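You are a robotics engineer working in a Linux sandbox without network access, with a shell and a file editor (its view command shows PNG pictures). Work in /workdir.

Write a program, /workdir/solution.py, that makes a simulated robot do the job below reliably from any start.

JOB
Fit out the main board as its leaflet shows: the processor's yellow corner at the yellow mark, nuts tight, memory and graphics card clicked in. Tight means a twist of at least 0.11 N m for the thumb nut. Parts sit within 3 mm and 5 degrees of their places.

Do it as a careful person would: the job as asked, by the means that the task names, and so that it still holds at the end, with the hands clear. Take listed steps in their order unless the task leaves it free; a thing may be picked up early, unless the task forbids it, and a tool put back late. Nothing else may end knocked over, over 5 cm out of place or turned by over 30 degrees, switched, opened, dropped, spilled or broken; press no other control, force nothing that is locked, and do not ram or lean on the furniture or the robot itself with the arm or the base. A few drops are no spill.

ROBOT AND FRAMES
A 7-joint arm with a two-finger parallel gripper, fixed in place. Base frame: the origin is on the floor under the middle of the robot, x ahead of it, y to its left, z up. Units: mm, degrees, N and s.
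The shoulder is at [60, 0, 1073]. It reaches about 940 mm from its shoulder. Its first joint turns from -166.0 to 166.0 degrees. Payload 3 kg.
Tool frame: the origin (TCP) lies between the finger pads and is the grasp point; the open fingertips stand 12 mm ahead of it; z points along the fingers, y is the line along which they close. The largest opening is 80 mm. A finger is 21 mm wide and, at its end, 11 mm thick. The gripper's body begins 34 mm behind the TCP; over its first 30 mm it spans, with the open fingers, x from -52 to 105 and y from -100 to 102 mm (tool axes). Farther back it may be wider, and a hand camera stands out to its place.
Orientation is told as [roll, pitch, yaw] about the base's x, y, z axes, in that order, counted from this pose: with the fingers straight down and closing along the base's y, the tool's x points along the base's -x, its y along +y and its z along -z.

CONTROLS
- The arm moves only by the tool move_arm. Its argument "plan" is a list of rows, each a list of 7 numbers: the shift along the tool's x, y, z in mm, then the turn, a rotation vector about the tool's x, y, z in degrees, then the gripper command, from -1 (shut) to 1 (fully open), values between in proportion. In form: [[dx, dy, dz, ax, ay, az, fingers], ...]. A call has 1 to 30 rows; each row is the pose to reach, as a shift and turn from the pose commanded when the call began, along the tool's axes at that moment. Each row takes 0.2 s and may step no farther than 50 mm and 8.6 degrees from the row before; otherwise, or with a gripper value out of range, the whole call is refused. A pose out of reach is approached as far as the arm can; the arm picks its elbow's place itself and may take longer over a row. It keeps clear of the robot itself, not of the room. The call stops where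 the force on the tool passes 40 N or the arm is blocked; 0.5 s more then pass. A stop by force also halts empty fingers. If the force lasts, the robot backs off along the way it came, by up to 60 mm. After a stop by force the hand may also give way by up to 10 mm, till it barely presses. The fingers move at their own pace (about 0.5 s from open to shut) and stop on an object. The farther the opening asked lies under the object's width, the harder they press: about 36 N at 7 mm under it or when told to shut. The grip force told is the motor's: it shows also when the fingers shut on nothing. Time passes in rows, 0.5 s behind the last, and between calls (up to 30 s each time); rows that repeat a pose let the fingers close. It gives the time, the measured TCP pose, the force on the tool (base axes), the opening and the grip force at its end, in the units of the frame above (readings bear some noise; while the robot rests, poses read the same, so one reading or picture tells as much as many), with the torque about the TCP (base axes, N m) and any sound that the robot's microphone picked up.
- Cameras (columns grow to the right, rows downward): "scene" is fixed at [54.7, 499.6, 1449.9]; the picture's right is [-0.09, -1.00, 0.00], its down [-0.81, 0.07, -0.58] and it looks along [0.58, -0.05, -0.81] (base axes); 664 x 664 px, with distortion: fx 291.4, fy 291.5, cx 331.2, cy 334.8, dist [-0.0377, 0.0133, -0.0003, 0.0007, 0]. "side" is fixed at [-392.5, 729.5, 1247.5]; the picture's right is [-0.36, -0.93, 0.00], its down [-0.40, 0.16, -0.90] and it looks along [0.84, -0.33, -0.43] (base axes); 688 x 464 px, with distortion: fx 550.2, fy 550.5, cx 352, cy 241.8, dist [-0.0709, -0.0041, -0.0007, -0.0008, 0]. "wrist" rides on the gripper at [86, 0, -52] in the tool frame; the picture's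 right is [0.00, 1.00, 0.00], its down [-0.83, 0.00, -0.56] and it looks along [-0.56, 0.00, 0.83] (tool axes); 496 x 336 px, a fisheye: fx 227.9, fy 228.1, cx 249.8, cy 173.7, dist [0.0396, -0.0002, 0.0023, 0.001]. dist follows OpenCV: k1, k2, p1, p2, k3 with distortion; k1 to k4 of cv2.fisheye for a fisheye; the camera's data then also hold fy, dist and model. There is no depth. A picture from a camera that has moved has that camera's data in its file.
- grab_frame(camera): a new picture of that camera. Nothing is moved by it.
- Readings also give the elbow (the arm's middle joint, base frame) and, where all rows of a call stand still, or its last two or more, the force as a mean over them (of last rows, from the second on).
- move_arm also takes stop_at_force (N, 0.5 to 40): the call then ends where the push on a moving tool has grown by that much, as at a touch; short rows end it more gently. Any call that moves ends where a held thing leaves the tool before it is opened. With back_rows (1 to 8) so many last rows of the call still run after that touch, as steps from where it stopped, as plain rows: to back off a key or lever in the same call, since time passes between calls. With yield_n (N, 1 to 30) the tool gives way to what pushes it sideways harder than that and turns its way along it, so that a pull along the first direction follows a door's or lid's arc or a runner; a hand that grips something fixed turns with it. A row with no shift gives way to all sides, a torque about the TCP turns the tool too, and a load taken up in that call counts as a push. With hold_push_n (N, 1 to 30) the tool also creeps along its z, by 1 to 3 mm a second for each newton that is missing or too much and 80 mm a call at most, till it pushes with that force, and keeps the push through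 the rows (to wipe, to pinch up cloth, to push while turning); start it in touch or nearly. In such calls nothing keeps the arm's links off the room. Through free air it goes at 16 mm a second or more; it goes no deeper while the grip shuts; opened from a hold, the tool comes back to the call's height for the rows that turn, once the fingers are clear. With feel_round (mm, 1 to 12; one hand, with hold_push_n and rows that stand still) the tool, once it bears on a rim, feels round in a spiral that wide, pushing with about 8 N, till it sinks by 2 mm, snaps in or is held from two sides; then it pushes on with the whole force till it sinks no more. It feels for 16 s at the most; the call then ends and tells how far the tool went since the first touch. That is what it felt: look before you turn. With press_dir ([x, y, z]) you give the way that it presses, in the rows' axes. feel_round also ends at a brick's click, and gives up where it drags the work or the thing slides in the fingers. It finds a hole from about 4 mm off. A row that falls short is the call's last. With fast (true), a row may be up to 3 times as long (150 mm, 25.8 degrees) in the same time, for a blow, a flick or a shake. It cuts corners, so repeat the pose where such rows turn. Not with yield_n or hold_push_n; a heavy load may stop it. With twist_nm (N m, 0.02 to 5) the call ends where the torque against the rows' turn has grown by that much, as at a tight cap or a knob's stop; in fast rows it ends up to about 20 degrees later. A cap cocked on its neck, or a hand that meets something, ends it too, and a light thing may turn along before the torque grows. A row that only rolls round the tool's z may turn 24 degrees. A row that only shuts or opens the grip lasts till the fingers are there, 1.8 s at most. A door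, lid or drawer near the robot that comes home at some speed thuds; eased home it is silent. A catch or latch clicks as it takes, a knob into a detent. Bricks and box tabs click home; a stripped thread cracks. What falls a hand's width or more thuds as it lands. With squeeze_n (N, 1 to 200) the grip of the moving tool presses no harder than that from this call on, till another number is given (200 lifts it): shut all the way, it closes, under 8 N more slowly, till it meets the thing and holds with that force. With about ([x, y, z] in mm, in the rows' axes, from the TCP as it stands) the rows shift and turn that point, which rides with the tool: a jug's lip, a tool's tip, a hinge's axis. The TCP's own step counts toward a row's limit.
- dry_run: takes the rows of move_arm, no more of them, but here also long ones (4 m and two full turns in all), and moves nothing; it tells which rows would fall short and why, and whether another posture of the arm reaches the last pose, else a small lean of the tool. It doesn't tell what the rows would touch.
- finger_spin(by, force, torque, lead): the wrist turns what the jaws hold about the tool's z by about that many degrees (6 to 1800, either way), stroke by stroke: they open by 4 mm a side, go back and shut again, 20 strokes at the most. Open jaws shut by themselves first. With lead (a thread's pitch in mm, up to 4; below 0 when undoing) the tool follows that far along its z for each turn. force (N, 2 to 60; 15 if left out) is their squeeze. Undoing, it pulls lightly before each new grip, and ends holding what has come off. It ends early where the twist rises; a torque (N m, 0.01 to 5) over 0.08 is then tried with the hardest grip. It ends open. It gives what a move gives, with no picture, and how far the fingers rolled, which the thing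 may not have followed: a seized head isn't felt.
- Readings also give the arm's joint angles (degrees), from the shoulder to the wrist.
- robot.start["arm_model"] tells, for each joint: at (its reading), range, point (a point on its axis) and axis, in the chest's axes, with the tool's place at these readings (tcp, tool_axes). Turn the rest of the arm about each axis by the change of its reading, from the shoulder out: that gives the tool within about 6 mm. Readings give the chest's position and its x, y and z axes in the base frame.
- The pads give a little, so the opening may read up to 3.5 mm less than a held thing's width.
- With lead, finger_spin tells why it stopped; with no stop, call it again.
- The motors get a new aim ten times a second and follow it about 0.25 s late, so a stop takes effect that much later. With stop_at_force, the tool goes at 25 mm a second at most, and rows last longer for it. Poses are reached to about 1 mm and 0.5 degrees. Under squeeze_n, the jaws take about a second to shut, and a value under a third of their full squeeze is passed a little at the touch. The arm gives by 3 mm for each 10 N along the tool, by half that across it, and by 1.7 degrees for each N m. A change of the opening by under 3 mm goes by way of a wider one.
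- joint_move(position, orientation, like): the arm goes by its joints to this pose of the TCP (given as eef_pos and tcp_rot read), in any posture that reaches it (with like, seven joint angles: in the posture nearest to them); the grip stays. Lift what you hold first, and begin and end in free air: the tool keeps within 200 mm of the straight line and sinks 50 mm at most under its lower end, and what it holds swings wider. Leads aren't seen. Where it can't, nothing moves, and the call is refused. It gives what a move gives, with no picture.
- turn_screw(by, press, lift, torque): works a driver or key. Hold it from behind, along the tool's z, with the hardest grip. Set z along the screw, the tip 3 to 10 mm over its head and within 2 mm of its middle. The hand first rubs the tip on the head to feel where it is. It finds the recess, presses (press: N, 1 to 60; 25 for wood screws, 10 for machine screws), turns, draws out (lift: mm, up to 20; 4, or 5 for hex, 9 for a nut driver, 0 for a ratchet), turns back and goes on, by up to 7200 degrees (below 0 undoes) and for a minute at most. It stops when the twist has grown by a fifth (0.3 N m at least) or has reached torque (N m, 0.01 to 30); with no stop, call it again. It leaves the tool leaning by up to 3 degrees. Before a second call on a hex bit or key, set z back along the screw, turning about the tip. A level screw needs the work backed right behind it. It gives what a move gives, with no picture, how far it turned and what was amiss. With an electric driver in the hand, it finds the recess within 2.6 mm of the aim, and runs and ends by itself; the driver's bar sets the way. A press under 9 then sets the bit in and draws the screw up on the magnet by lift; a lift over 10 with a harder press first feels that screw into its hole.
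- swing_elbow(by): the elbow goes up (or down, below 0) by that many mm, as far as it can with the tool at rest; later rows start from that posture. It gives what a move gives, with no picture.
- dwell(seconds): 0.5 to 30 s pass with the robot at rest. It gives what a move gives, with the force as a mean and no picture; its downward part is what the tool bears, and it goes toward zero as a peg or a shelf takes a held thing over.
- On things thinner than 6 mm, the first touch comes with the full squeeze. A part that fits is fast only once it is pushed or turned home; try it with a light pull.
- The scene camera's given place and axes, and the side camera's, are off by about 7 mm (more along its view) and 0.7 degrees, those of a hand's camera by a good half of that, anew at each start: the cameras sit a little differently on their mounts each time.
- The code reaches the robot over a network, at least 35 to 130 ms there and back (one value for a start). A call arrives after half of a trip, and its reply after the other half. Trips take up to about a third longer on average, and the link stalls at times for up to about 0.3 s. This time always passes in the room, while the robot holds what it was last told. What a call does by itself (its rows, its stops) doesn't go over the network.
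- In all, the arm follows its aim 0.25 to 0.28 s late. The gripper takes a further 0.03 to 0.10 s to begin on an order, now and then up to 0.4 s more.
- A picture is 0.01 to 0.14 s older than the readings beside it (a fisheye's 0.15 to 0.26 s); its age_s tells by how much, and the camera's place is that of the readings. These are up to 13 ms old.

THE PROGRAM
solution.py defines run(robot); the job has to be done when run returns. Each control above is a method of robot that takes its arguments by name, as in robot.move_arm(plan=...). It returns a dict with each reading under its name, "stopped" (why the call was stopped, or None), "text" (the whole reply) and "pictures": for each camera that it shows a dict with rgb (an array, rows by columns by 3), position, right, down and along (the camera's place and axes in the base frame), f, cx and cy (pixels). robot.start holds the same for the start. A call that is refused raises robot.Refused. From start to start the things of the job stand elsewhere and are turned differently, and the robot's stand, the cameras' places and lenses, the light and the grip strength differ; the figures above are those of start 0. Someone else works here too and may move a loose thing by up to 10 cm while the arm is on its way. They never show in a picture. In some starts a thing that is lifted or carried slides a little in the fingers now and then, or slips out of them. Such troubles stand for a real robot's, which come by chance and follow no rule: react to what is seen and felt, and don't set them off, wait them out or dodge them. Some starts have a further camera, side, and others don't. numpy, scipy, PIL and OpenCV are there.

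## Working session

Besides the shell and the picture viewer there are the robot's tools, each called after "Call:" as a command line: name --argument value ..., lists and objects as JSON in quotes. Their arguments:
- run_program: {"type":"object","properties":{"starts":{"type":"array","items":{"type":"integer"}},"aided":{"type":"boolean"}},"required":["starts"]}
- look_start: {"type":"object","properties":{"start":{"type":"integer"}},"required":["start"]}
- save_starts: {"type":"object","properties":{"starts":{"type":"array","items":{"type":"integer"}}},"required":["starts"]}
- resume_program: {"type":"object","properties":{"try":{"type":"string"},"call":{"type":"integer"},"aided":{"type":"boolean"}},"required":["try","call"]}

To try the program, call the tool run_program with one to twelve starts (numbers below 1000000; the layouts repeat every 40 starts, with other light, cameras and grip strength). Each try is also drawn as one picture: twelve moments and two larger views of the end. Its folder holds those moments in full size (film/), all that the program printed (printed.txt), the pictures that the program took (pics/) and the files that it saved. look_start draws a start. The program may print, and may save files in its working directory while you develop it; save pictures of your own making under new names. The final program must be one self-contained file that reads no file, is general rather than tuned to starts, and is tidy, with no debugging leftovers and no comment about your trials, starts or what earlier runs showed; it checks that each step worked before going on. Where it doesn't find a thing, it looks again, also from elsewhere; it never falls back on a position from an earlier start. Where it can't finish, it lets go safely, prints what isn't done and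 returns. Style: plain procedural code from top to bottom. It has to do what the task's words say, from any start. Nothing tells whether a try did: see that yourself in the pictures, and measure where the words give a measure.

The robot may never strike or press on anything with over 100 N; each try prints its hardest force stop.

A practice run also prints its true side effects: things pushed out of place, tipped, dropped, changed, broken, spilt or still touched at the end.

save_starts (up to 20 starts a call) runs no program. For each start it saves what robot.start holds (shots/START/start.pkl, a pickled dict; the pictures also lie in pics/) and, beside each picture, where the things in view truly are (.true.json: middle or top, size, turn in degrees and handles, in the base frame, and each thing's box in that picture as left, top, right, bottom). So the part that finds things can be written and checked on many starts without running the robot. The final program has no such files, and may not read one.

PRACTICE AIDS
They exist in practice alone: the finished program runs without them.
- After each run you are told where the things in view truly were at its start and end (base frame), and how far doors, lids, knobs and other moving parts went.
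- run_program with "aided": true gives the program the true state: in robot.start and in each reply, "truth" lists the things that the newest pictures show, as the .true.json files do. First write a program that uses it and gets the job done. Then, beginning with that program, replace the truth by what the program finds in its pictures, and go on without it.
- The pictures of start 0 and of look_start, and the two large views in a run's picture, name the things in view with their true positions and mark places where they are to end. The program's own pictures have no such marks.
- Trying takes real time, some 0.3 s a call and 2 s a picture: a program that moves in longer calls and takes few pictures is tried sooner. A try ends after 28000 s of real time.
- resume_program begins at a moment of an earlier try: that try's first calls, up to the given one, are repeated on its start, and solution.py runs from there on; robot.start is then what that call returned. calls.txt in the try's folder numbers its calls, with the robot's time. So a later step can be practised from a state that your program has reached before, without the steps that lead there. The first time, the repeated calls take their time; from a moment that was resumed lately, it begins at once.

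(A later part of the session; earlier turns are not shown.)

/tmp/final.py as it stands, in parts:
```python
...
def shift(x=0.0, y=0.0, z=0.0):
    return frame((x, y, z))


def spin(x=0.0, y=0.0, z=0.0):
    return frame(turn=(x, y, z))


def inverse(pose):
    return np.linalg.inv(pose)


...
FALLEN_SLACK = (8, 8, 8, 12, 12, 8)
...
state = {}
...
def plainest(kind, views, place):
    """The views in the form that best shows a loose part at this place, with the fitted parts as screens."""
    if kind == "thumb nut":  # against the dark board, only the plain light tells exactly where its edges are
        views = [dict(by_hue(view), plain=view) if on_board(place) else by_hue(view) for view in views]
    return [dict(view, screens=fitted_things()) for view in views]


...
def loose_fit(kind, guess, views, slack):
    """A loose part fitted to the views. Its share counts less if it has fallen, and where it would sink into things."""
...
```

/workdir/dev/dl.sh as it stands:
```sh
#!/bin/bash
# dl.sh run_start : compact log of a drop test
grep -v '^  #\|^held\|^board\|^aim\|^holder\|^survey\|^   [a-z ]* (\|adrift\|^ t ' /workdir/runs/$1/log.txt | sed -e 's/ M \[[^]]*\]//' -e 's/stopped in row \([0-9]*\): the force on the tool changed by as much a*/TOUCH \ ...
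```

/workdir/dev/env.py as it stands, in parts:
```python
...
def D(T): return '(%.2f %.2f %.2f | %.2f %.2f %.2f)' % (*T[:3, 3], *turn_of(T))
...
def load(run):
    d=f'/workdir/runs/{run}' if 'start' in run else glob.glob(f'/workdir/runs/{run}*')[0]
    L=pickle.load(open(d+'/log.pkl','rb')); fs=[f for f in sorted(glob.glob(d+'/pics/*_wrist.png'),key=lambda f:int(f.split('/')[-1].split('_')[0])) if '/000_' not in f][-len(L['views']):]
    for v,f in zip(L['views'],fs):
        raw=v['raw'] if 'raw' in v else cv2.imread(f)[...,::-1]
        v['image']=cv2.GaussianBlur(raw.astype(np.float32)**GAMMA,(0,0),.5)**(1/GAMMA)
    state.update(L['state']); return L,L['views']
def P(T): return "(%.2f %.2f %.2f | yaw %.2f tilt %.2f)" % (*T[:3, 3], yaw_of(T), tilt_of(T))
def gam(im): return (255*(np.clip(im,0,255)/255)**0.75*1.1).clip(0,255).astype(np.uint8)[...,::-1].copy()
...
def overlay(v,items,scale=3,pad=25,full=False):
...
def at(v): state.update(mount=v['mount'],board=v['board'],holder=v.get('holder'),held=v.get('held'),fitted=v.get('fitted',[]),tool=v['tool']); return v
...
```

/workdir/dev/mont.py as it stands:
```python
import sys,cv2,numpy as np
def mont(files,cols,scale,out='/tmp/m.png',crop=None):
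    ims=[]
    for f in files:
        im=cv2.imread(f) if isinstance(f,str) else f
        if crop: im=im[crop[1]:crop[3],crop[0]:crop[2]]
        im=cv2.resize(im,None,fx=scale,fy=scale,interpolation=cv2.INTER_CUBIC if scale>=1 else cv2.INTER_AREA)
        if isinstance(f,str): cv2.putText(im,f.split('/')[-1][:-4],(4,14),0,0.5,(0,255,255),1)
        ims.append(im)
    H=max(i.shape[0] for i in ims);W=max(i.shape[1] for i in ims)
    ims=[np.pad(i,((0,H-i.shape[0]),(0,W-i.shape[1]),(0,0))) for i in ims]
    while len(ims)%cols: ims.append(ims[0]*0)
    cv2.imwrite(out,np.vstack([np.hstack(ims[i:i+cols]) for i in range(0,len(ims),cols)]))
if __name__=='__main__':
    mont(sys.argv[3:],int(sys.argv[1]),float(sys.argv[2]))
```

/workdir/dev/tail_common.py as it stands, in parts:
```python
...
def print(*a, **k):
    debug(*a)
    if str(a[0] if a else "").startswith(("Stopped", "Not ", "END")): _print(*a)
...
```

View /tmp/a.png

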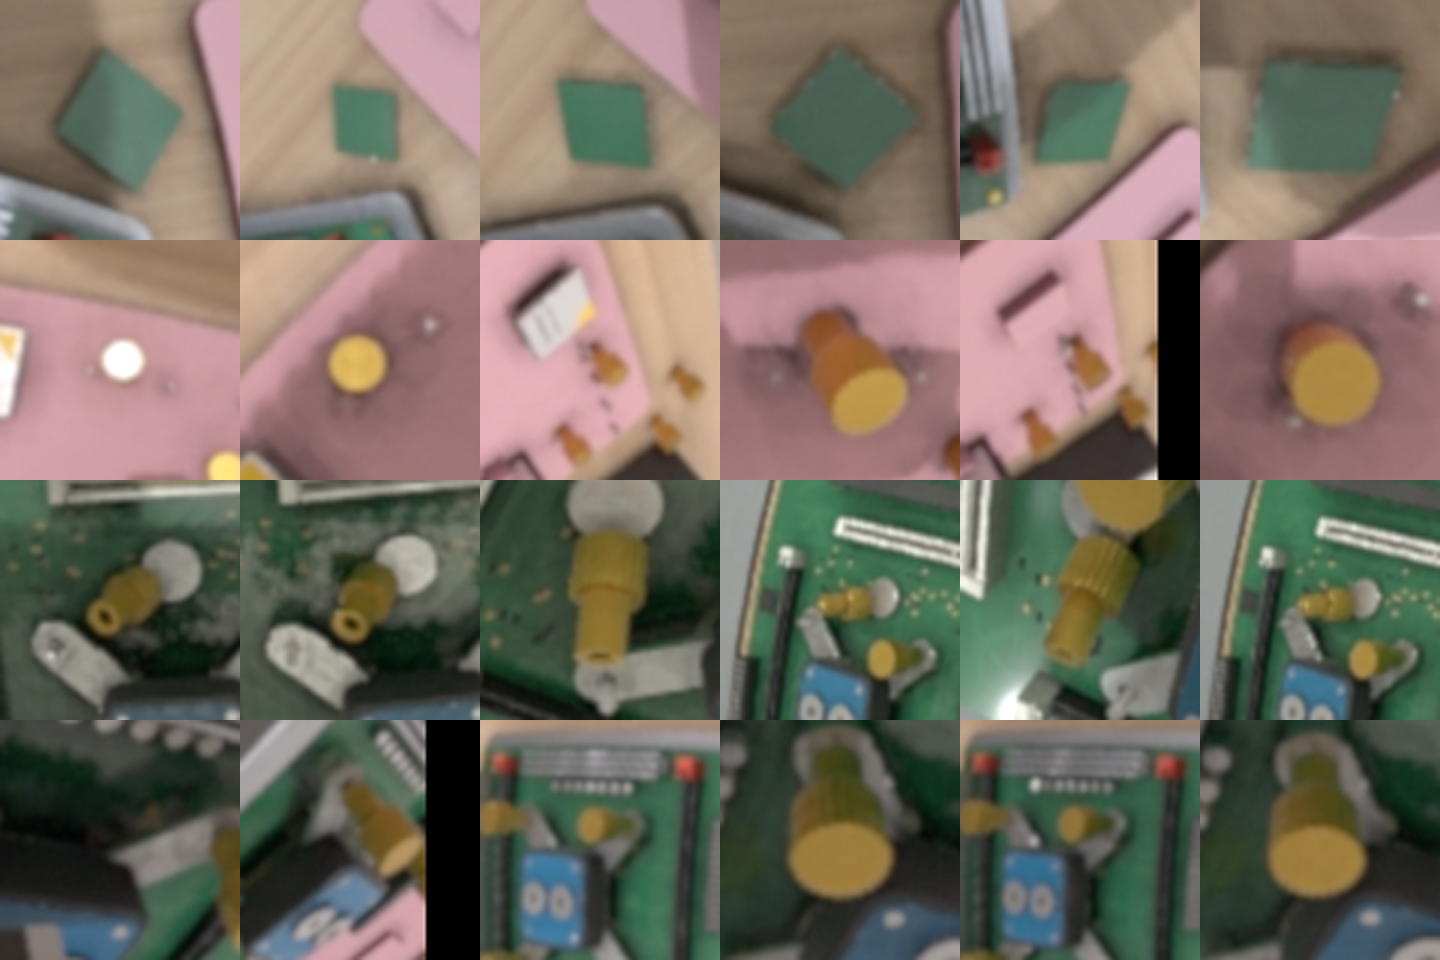

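```bash
cd /workdir && sed -n 140,313p src/20_vision.py
```

```text
                along = np.cross(normal, side)
                part = edge(middle + half * (normal + side - along), middle + half * (normal + side + along),
                            normal, mix, step)
                sight = unit(eye - part[:, :3])
                part[:, 6:9], part[:, 9:12] = unit(np.cross(sight, along)), sight
                rows.append(part)
    return np.vstack(rows)


def drum_contour(eye, radius, bottom, top, mix, count=16):
    """The edges that bound an upright cylinder as the eye sees it."""
    rims = [disc(0, 0, z, radius, mix, count) for z in (bottom, top)]
    facing = ((rims[0][:, :2] - eye[:2]) * rims[0][:, 6:8]).sum(1) > 0
    rows = [rims[0][facing != (eye[2] < bottom)], rims[1][facing != (eye[2] > top)]]
    if not facing.any():
        rows = [rims[int(eye[2] > top)]]
    else:
        swing = np.degrees(np.arccos(min(radius / np.hypot(*eye[:2]), 1)))
        for side in (-1, 1):
            out = carry(spin(z=side * swing), unit(eye * (1, 1, 0)))
            rows.append(edge(radius * out + bottom * UP, radius * out + top * UP, np.cross(out, UP), mix))
            rows[-1][:, 6:9] = -out
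    rows = np.vstack(rows)
    rows[:, 9:12] = unit(eye - rows[:, :3])
    inward = unit(np.cross(rows[:, 9:12], rows[:, 3:6]))
    rows[:, 6:9] = inward * np.sign((inward * ((bottom + top) / 2 * UP - rows[:, :3])).sum(1, keepdims=True))
    return rows


def behind_drum(eye, points, radius, bottom, top):
    """Which points have an upright cylinder on their line of sight, before or behind them."""
    line = points[:, None] + np.linspace(-40, 40, 161)[:, None] * unit(eye - points)[:, None]
    return ((np.hypot(line[..., 0], line[..., 1]) < radius) & (line[..., 2] > bottom) & (line[..., 2] < top)).any(1)


def placed(pose, outline):
    """An outline moved by a frame."""
    turned = (outline[:, 3:12].reshape(-1, 3, 3) @ pose[:3, :3].T).reshape(-1, 9)
    return np.c_[carry(pose, outline[:, :3]), turned, outline[:, 12:]]


def half_light(view, pixels, along, across):
    """Edge pixels moved across their edges to where the light is half the one side's and half the other's."""
    for _ in range(2):
        line = pixels[:, None] + np.linspace(-2.2, 2.2, 9)[:, None] * across[:, None]
        light = sum(colours_at(view, line + k * along[:, None]) ** GAMMA for k in (-0.7, 0.7))
        light -= light[:, :1]
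        blend = np.clip((light * light[:, -1:]).sum(2) / ((light[:, -1:] ** 2).sum(2) + 1), 0, 1)
        pixels = pixels + np.clip(2.2 - 0.55 * (blend.sum(1, keepdims=True) - 0.5), -0.8, 0.8) * across
    return pixels


def match_edges(view, outline, pose, reach):
    """For each edge point in sight: the nearest fitting edge in the picture, within reach pixels."""
    eye = carry(inverse(pose), camera_of(view)[:3, 3])
    rows = outline(eye) if callable(outline) else outline
    rows = rows[(unit(eye - rows[:, :3]) * rows[:, 9:12]).sum(1) > 0.12]
    rows = rows[in_sight(view, carry(pose, rows[:, :3]))]
    pixels, ahead, inside = (project(view, carry(pose, rows[:, :3] + d))
                             for d in (0, 0.2 * rows[:, 3:6], 0.2 * rows[:, 6:9]))
    along = unit(ahead - pixels)
    across = along[:, ::-1] * (1, -1)
    across *= np.sign((across * (inside - pixels)).sum(1, keepdims=True))
    steps = np.arange(-reach - 1, reach + 1.01, 0.5)
    line = pixels[:, None] + steps[:, None] * across[:, None]
    colours = sum(colours_at(view, line + k * along[:, None]) for k in (-0.7, 0.7)) / 2
    level = (colours * rows[:, None, 12:15]).sum(2)
    rise = level[:, 3:] - level[:, :-3]
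    steps = (steps[3:] + steps[:-3]) / 2
    left, peak, right = rise[:, :-2], rise[:, 1:-1], rise[:, 2:]
    merit = np.where((peak >= left) & (peak > right), peak, 0) * np.exp(-0.5 * (steps[1:-1] / reach) ** 2)
    best = np.arange(len(rows)), merit.argmax(1)
    left, peak, right = left[best], peak[best], right[best]
    offset = steps[1:-1][best[1]] + 0.25 * (right - left) / np.maximum(2 * peak - left - right, 1e-3)
    weight = np.clip((peak / (colours.mean((1, 2)) + 30) - 0.025) / 0.08, 0, 1) * (merit[best] > 0)
    goal = half_light(view.get("plain", view), pixels + np.clip(offset, -reach, reach)[:, None] * across, along, across)
    return {"rows": rows, "across": across, "goal": goal, "weight": weight}


def misses(views, matches, pose, mount):
    """How many pixels each edge point lies off its match."""
    return np.concatenate([
        ((to_pixels(view, carry(inverse(view["tool"] @ mount) @ pose, match["rows"][:, :3])) - match["goal"])
         * match["across"]).sum(1) for view, match in zip(views, matches)])


def fit(outline, guess, views, slack, reaches=(6, 4, 3, 2, 2), mount_slack=(0,) * 6, axes=None, least=0):
    """Moves the outline from the guess till it lies on the wrist pictures' edges.

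    slack tells how far the guess may be off along and about the axes; mount_slack does so for the camera's
    mount, which is then corrected too. Returns the pose and the share of the edge points in sight (counted as
    no fewer than least) that were found.
    """
    pivot = shift(*guess[:3, 3]) if axes is None else axes
    spread = np.array([*slack, *mount_slack], float)
    free = np.flatnonzero(spread)
    values, mount = np.zeros(12), state["mount"]

    def frames(v):
        return pivot @ frame(v[:3], v[3:6]) @ inverse(pivot) @ guess, mount @ frame(v[6:9], v[9:])

    for reach in reaches:
        matches = [match_edges(view, outline, frames(values)[0], reach) for view in views]
        weight = np.concatenate([match["weight"] for match in matches])
        if len(weight) < 6:
            return guess, 0.0
        miss = misses(views, matches, *frames(values))
        slope = np.array([misses(views, matches, *frames(values + 0.01 * np.eye(12)[i])) - miss
                          for i in free]).T / 0.01
        step, prior = np.zeros(len(free)), 1 / spread[free] ** 2
        for scale in reach * np.array([0.6, 0.4, 0.25, 0.2, 0.2]):
            trust = weight / (1 + ((miss + slope @ step) / scale) ** 2) ** 2
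            step = -np.linalg.solve(slope.T @ (slope * trust[:, None]) + np.diag(prior),
                                    slope.T @ (trust * miss) + prior * values[free])
        values[free] += step
        pose, state["mount"] = frames(values)
    return pose, float(weight @ np.exp(-0.5 * ((miss + slope @ step) / 0.7) ** 2)) / max(len(weight), least)


def search(outline, middle, span, step, turns, view, probe, keep=5):
    """Of the turns on a level grid round a place: the poses at which the outline best parts inside from outside."""
    offsets = np.arange(-span, span + 0.01, step)
    places = np.array([(x, y, 0) for x in offsets for y in offsets]) + middle
    camera, merits, drawn_for = camera_of(view), [], np.zeros(3)
    for turn in turns:
        eye = carry(inverse(turn), camera[:3, 3] - middle)
        if unit(eye) @ unit(drawn_for) < 0.985:
            rows, drawn_for = outline(eye) if callable(outline) else outline, eye
            rows = rows[np.linspace(0, len(rows) - 1, min(len(rows), 110)).astype(int)]
        probes = carry(turn, rows[:, :3] + probe * np.array([1, -1])[:, None, None] * rows[:, 6:9])
        local = (probes @ camera[:3, :3])[:, None] + carry(inverse(camera), places)[:, None]
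        inside, outside = colours_at(view, to_pixels(view, local.astype(np.float32)))
        contrast = ((inside - outside) * rows[:, 12:15]).sum(2) / ((inside + outside).mean(2) / 2 + 30)
        merits.append(np.clip(contrast / 0.2, -0.5, 1).mean(1))
    chosen = []
    for index in np.argsort(-np.concatenate(merits))[:300]:
        pose = shift(*places[index % len(places)]) @ turns[index // len(places)]
        if len(chosen) < keep and all(np.greater(gap(pose, other), (2.5 * probe, 12)).any() for other in chosen):
            chosen.append(pose)
    return chosen


def yawed(yaws, pose=np.eye(4)):
    return [spin(z=yaw) @ pose for yaw in yaws]


def best_fit(outline, guesses, views, slack, **options):
    return max((fit(outline, guess, views, slack, **options) for guess in guesses), key=lambda found: found[1])


def plan_picture(view, middle, span, step):
    """The level plane round a place as the view shows it: the grid's points and their colours, black if unseen."""
    offsets = np.arange(-span, span + 0.01, step)
    points = np.stack([*np.meshgrid(offsets, offsets, indexing="ij"), np.zeros((len(offsets),) * 2)], -1) + middle
    return points, colours_at(view, project(view, points)) * in_sight(view, points)[..., None]


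def tint(colours, mix):
    """How strongly the colours hold a mix, whatever their brightness."""
    return colours @ np.array(mix, np.float32) / (colours.mean(-1) + 15)


def patches(view, middle, span, mix, least, size, count=3):
    """Middles of the patches, about size mm wide, whose tint passes the least; the plainest first."""
    step = max(size / 12, span / 200)
    points, colours = plan_picture(view, middle, span, step)
    mask = np.clip((tint(colours, mix) - least) / 0.1 + 0.5, 0, 1).astype(np.float32)
    inner, outer = (cv2.GaussianBlur(mask, (0, 0), k * size / step, borderType=cv2.BORDER_CONSTANT)
                    for k in (0.33, 0.8))
    fill, found = inner - 0.8 * outer, []
    while len(found) < count and fill.max() > 0.08:
        found.append(points[np.unravel_index(fill.argmax(), fill.shape)])
        fill[np.linalg.norm(points - found[-1], axis=-1) < size] = 0
    return found
```

```bash
cd /workdir && for n in 320 323 324 325 326 329 331 332; do echo "#### $n"; dev/dl.sh 037_start$n 130 | grep 'TROUBLE\|^slide\|^direct\|DROPPED\|STOP\|^turn\|^grasp.* [0-9][0-9][0-9] (' | grep -v 'held thing' | sed -e 's/^DROPPED \([a-z ]*\) row.*/D \1/' -e 's/^\(grasp [a-z ]*[0-9]*\) .*/\1/' -e 's/^turn nut \([-0-9]*\) .*/turn \1/' -e 's/^slide.*/slide/' | tr '\n' ';'; echo; done
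```

```text
#### 320
D processor;D processor;grasp processor 101;D water block;D thumb nut;grasp thumb nut 126;turn -160;turn 42;TROUBLE the arm was stopped on its way;direct 231 slide 220.44321385946154;slide;grasp thumb nut 121;turn -160;turn 42;D thumb nut;direct 364 slide 98.17165934095966;slide;grasp thumb nut 144;turn 75;turn 42;D thumb nut;D thumb nut;TROUBLE the thumb nut is no longer where it was seen;
#### 323
TROUBLE the hand met something on its way to the processor;D processor;D processor;grasp processor 102;D water block;TROUBLE the hand met something on its way to the thumb nut;D thumb nut;grasp thumb nut 121;turn -160;turn 42;D thumb nut;D thumb nut;D thumb nut;
#### 324
D processor;D processor;grasp processor 146;D water block;D thumb nut;D thumb nut;direct 208 slide 255.40421004549472;grasp thumb nut 208;turn 90;turn 42;D thumb nut;direct 268 slide 225.71569975671918;slide;direct 202 slide 219.03432505548056;grasp thumb nut 202;turn -90;turn 42;D thumb nut;
#### 325
D processor;D processor;grasp processor 121;D water block;D thumb nut;D thumb nut;direct 215 slide 217.9692850804997;grasp thumb nut 215;turn 90;turn 42;D thumb nut;D thumb nut;grasp thumb nut 137;turn -90;turn 42;
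#### 326
D processor;D processor;D water block;D thumb nut;D thumb nut;D thumb nut;D thumb nut;direct 678 slide 209.47407103263532;slide;direct 581 slide 233.05855391257296;slide;direct 585 slide 226.55626574305555;slide;direct 223 slide 265.9703640656842;grasp thumb nut 223;TROUBLE the thumb nut is no longer where it was seen;TROUBLE the thumb nut is no longer where it was seen;TROUBLE the thumb nut is no longer where it was seen;TROUBLE the thumb nut is no longer where it was seen;TROUBLE the thumb nut is no longer where it was seen;direct 242 slide 252.38994320085925;grasp thumb nut 242;TROUBLE the hand met something on its way to the thumb nut;direct 565 slide 319.8456482900915;slide;direct 255 slide 306.1087042654806;grasp thumb nut 255;TROUBLE the hand met something on its way to the thumb nut;direct 447 slide 330.74698449636026;slide;direct 300 slide 296.740287166071;slide;direct 270 slide 221.17346827083185;slide;direct 220 slide 216.34561343246554;slide;grasp thumb nut 140;turn 135;turn 42;
#### 329
D processor;grasp processor 100;D processor;D water block;D thumb nut;turn 42;D thumb nut;TROUBLE the thumb nut is no longer where it was seen;TROUBLE the thumb nut is no longer where it was seen;TROUBLE the thumb nut is no longer where it was seen;TROUBLE the thumb nut is no longer where it was seen;TROUBLE the thumb nut is no longer where it was seen;TROUBLE the thumb nut is no longer where it was seen;TROUBLE the thumb nut is no longer where it was seen;TROUBLE the thumb nut is no longer where it was seen;TROUBLE the thumb nut is no longer where it was seen;D thumb nut;D thumb nut;
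#### 331
D processor;grasp processor 118;D processor;direct 759 slide 293.02366503906035;slide;direct 235 slide 253.18843299306712;grasp processor 235;TROUBLE the hand met something on its way to the processor;direct 332 slide 378.6960098508396;grasp processor 332;TROUBLE the hand met something on its way to the processor;direct 270 slide 228.59989823669335;slide;direct 213 slide 275.2144321162321;grasp processor 213;D water block;TROUBLE the thumb nut is no longer where it was seen;D thumb nut;D thumb nut;D thumb nut;D thumb nut;direct 182 slide 255.4231425592169;grasp thumb nut 182;turn -90;TROUBLE the hand met something on its way to the thumb nut;grasp thumb nut 130;turn -90;turn 42;TROUBLE the arm was stopped on its way;
#### 332
D processor;TROUBLE the fingers missed the processor;grasp processor 103;TROUBLE the processor did not come up with the hand;grasp processor 124;D processor;D water block;TROUBLE the hand met something on its way to the thumb nut;TROUBLE the hand met something on its way to the thumb nut;TROUBLE the hand met something on its way to the thumb nut;TROUBLE the hand met something on its way to the thumb nut;TROUBLE the hand met something on its way to the thumb nut;D thumb nut;TROUBLE the thumb nut is no longer where it was seen;TROUBLE the thumb nut is no longer where it was seen;TROUBLE the thumb nut is no longer where it was seen;TROUBLE the thumb nut is no longer where it was seen;D thumb nut;grasp thumb nut 159;turn -120;turn 42;D thumb nut;D thumb nut;
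```

```bash
cd /workdir && for n in 323 332; do echo "#### $n"; dev/dl.sh 037_start$n 190 | grep -B3 -A3 'hand met' | head -60; done; grep -A1 'hand met' runs/037_start332/log.txt runs/037_start323/log.txt | grep ' t ' | cut -c1-200;  grep -c 'hand met' runs/03[234]*/log.txt | grep -v ':0'
```

```text
#### 323
see processor (228.66 524.82 760.84 | yaw -45.48 tilt 0.26) [0.8] 
grasp processor 25 (0.00 0.00 8.50 | 127.28 127.28 0.00) w 40 52 tool (228.62 524.80 769.34 | yaw -135.48 tilt 0.26)
see processor (228.23 525.61 759.76 | yaw -45.36 tilt 0.48) [0.74] 
TROUBLE the hand met something on its way to the processor
see processor (228.72 524.87 760.43 | yaw -45.37 tilt 0.42) [0.8] 
grasp processor 38 (0.00 0.00 8.50 | 180.00 -0.00 0.00) w 40 52 tool (228.66 524.86 768.93 | yaw 134.63 tilt 0.42)
see processor (228.54 525.06 760.50 | yaw -45.43 tilt 0.59) [0.83] 
--
see thumb nut (164.55 778.83 752.97 | yaw 0.00 tilt 0.03) [0.76, 0.74] 
grasp thumb nut 24 (0.00 0.00 12.00 | 155.88 -90.00 0.00) w 15 27 tool (164.55 778.84 764.97 | yaw 120.00 tilt 0.03)
see thumb nut (164.31 778.67 752.91 | yaw 0.01 tilt 0.03) [0.81, 0.79] 
TROUBLE the hand met something on its way to the thumb nut
see thumb nut (164.25 778.68 752.95 | yaw 0.01 tilt 0.04) [0.72, 0.7] 
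grasp thumb nut 23 (0.00 0.00 12.00 | 173.87 -46.59 0.00) w 15 27 tool (164.26 778.68 764.95 | yaw 150.01 tilt 0.04)
see thumb nut (164.38 778.76 752.87 | yaw 0.02 tilt 0.07) [0.82, 0.79] 
#### 332
see thumb nut (224.80 601.49 752.98 | yaw 0.01 tilt 0.04) [0.82, 0.8] 
grasp thumb nut 13 (0.00 0.00 12.00 | 155.88 -90.00 0.00) w 15 27 tool (224.81 601.49 764.98 | yaw 120.01 tilt 0.04)
see thumb nut (224.45 601.65 752.93 | yaw 0.01 tilt 0.02) [0.83, 0.81] 
TROUBLE the hand met something on its way to the thumb nut
see thumb nut (414.80 520.40 762.02 | yaw -0.00 tilt 0.03) [0.91, 0.89] 
grasp thumb nut 0 (0.00 0.00 7.00 | 109.58 -142.80 -0.00) w 15 27 tool (414.80 520.40 769.02 | yaw 75.00 tilt 0.03)
see thumb nut (415.04 520.30 762.16 | yaw 0.00 tilt 0.06) [0.89, 0.87] 
--
see thumb nut (344.37 673.39 753.05 | yaw 0.00 tilt 0.05) [0.67, 0.69] 
grasp thumb nut 13 (0.00 0.00 12.00 | 155.88 -90.00 0.00) w 15 27 tool (344.38 673.40 765.05 | yaw 120.00 tilt 0.05)
see thumb nut (344.42 673.41 753.14 | yaw 0.01 tilt 0.09) [0.72, 0.71] 
TROUBLE the hand met something on its way to the thumb nut
see thumb nut (224.55 601.40 753.00 | yaw 0.00 tilt 0.03) [0.74, 0.72] 
grasp thumb nut 14 (0.00 0.00 12.00 | 173.87 -46.59 0.00) w 15 27 tool (224.56 601.40 765.00 | yaw 150.00 tilt 0.03)
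see thumb nut (224.30 601.06 752.93 | yaw 0.00 tilt 0.06) [0.8, 0.77] 
TROUBLE the hand met something on its way to the thumb nut
see thumb nut (344.66 673.31 753.01 | yaw -0.00 tilt 0.03) [0.69, 0.72] 
grasp thumb nut 14 (0.00 0.00 12.00 | 173.87 -46.59 0.00) w 15 27 tool (344.66 673.31 765.01 | yaw 150.00 tilt 0.03)
see thumb nut (344.36 673.31 753.06 | yaw 0.00 tilt 0.03) [0.74, 0.71] 
--
see thumb nut (224.78 601.30 752.99 | yaw 0.00 tilt 0.01) [0.81, 0.81] 
grasp thumb nut 31 (0.00 0.00 18.00 | 155.88 -90.00 0.00) w 15 27 tool (224.78 601.29 770.99 | yaw 120.00 tilt 0.01)
see thumb nut (224.77 601.53 752.96 | yaw 0.00 tilt 0.03) [0.81, 0.8] 
TROUBLE the hand met something on its way to the thumb nut
see thumb nut (224.99 601.49 752.97 | yaw 0.00 tilt 0.03) [0.82, 0.8] 
grasp thumb nut 32 (0.00 0.00 18.00 | 173.87 -46.59 0.00) w 15 27 tool (225.00 601.49 770.97 | yaw 150.00 tilt 0.03)
see thumb nut (224.71 601.33 752.93 | yaw -0.00 tilt 0.06) [0.75, 0.72] 
TROUBLE the hand met something on its way to the thumb nut
see thumb nut (224.43 601.20 752.97 | yaw 0.00 tilt 0.03) [0.79, 0.77] 
grasp thumb nut 50 (0.00 0.00 7.00 | 127.28 -127.28 -0.00) w 15 27 tool (224.43 601.19 759.97 | yaw 90.00 tilt 0.03)
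see thumb nut (224.68 601.61 753.12 | yaw 0.00 tilt 0.07) [0.78, 0.75] 
runs/037_start332/log.txt- t 617.6 F [-0.7, -0.5, 1.7] M [0.05, -0.03, 0.0] w 26.7 0.0 | stopped in row 6: the force on the tool changed by as much a 
runs/037_start332/log.txt- t 818.5 F [0.7, 0.1, 1.3] M [-0.02, 0.08, -0.01] w 27.6 0.0 | stopped in row 10: the force on the tool changed by as much  
runs/037_start332/log.txt- t 853.1 F [1.0, -0.9, 1.6] M [0.06, 0.01, -0.04] w 27.5 0.0 | stopped in row 6: the force on the tool changed by as much a 
runs/037_start332/log.txt- t 967.3 F [0.2, -0.4, 0.5] M [0.0, -0.03, 0.02] w 26.7 0.0 | stopped in row 7: the force on the tool changed by as much a 
runs/037_start332/log.txt- t 1002.8 F [-1.0, -0.3, 1.4] M [0.05, 0.01, -0.01] w 26.6 0.0 | stopped in row 7: the force on the tool changed by as much a 
runs/037_start323/log.txt- t 56.3 F [0.7, -0.5, 0.1] M [0.01, 0.05, 0.02] w 52.0 0.0 | stopped in row 10: the force on the tool changed by as much  
runs/037_start323/log.txt- t 591.2 F [0.0, -0.3, 0.4] M [0.02, 0.05, 0.02] w 26.7 0.1 | stopped in row 10: the force on the tool changed by as much  
runs/033_start216/log.txt:1
runs/033_start242/log.txt:1
runs/034_start212/log.txt:2
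runs/034_start224/log.txt:6
runs/034_start225/log.txt:1
```

```bash
cd /workdir && cat > /tmp/a.py <<'E'
exec(open('/workdir/dev/env.py').read())
L,V=load('037_start332')
ims=[]
for v in V:
    if 590<v['time']<640: print(v['n'],v['tag'],v['time']); ims.append(gam(v['image']))
cv2.imwrite('/tmp/a.png',np.vstack([np.hstack(ims[:2]),np.hstack(ims[2:4])]))
import json
for t in json.load(open(glob.glob('/workdir/shots/12/pics/*scene.true.json')[0] if glob.glob('/workdir/shots/12/pics/*scene.true.json') else glob.glob('/workdir/shots/12/**/*scene*true.json',recursive=True)[0])):
    if 'nut' not in t['name'] and 'keycap' not in t['name']: print({k:v for k,v in t.items() if k!='box'})
E
python3 /tmp/a.py; ls runs/037_start332/film shots/12 shots/12/pics
```

```text
56 persist/install/set_in/aim_at 593.8
57 take/pick_up/look_closely/look 606.9
58 install/take/pick_up/reach_for 611.1
59 persist/recover/check_board/look 625.9
60 recover/survey/find_holder/look 630.9
61 persist/recover/survey/look 638.5
runs/037_start332/film:
00_0s.png
01_39s.png
02_88s.png
03_144s.png
04_224s.png
05_326s.png
06_530s.png
07_745s.png
08_920s.png
09_1081s.png
10_1343s.png
11_1537s.png

shots/12:
pics
start.pkl

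shots/12/pics:
000_scene.json
000_scene.png
000_scene.true.json
000_side.json
000_side.png
000_side.true.json
000_wrist.json
000_wrist.png
000_wrist.true.jsonTraceback (most recent call last):
  File "/tmp/a.py", line 9, in <module>
    if 'nut' not in t['name'] and 'keycap' not in t['name']: print({k:v for k,v in t.items() if k!='box'})
                    ~^^^^^^^^
TypeError: string indices must be integers, not 'str'
```

View /tmp/a.png

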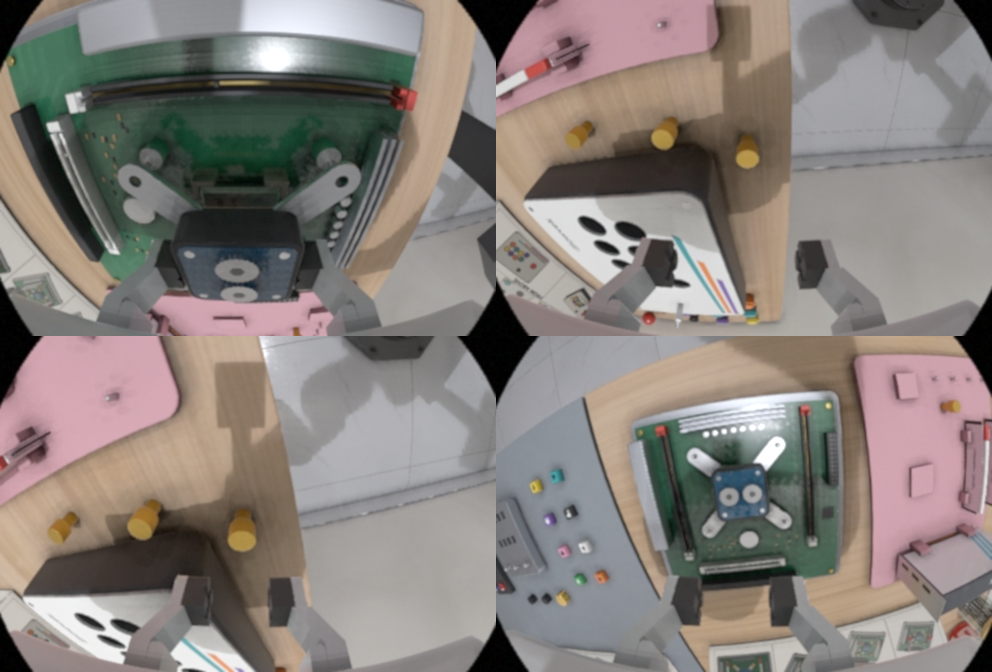

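```bash
cd /workdir && grep -n -B12 -A3 'see thumb nut (707.45' runs/037_start328/log.txt | cut -c1-120; cat > /tmp/a.py <<'E'
exec(open('/workdir/dev/env.py').read())
L,V=load('037_start328')
for v in V[60:72]: print(v['n'],v['tag'],v['time'])
n=[v['n'] for v in V if v['time']>680 and 'look_closely' in v['tag']][:2]; vs=[V[k] for k in n]; at(vs[-1]); state.update(loose=[],empty=[])
p=np.array([705,-44,783.])
res=[]
shown=plainest('thumb nut',vs,p)
for tilt in (90,110,125,140,155):
  for yaw in range(0,360,30):
    f=loose_fit('thumb nut',shift(*p)@spin(z=yaw)@spin(x=tilt),shown,FALLEN_SLACK); res.append(f)
res.sort(key=lambda f:-f['share'])
for f in res[:4]: print(P(f['pose']),f['share'],D(inverse(state['board'])@f['pose']))
cv2.imwrite('/tmp/a.png',np.hstack([cv2.resize(overlay(v,[(nut_outline,res[0]['pose'])],4),(400,400)) for v in vs]))
E
python3 /tmp/a.py
```

```text
225-  #62 t=683
226-board (-0.03 -0.04 -0.00 | 0.00 0.00 -0.07) 0.83
227-  #63 t=688
228-holder (736.09 245.25 748.98 | yaw -91.94 tilt 0.00) 0.53
229-  #64 t=696
230-survey 
231-   graphics card (852.96 240.70 804.95 | yaw -92.21 tilt 0.59) 0.87 
232-   memory stick (731.62 293.38 769.45 | yaw -91.75 tilt 0.01) 0.80 
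233-   memory stick (733.54 343.51 769.45 | yaw -91.75 tilt 0.01) 0.76 
234-   thumb nut (708.00 -43.14 777.35 | yaw -95.78 tilt 61.55) 0.66
235-  #65 t=700
236-  #66 t=704
237:see thumb nut (707.45 -47.94 775.49 | yaw 24.17 tilt 90.01) [np.float64(0.25), 0.46] 
238-TROUBLE the thumb nut is no longer where it was seen
239- t 704.4 F [0.04, 0.12, -0.24] M [-0.01, 0.01, -0.01] w 79.7 0.0 |  
240-  #67 t=711
60 take/pick_up/look_closely/look 652.7
61 persist/take/pick_up/reach_for 660.7
62 persist/recover/check_board/look 683.0
63 recover/survey/find_holder/look 687.8
64 persist/recover/survey/look 695.8
65 take/pick_up/look_closely/look 700.2
66 take/pick_up/look_closely/look 704.4
67 persist/recover/check_board/look 711.3
68 recover/survey/find_holder/look 715.7
69 persist/recover/survey/look 723.3
70 take/pick_up/look_closely/look 730.4
71 take/pick_up/look_closely/look 734.7
(705.23 -43.69 782.95 | yaw -33.23 tilt 154.31) 0.6361960827849159 (-15.36 29.11 15.51 | 148.36 83.18 37.78)
(705.53 -43.84 782.73 | yaw -2.32 tilt 151.18) 0.6342022845322466 (-15.52 28.81 15.29 | 116.28 114.23 37.48)
(705.54 -43.67 783.02 | yaw 119.99 tilt 154.40) 0.6301173985238513 (-15.34 28.80 15.58 | -39.24 149.54 5.33)
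(705.60 -43.69 782.94 | yaw 92.74 tilt 153.73) 0.629469172190551 (-15.36 28.74 15.50 | 0.98 155.41 15.07)
```

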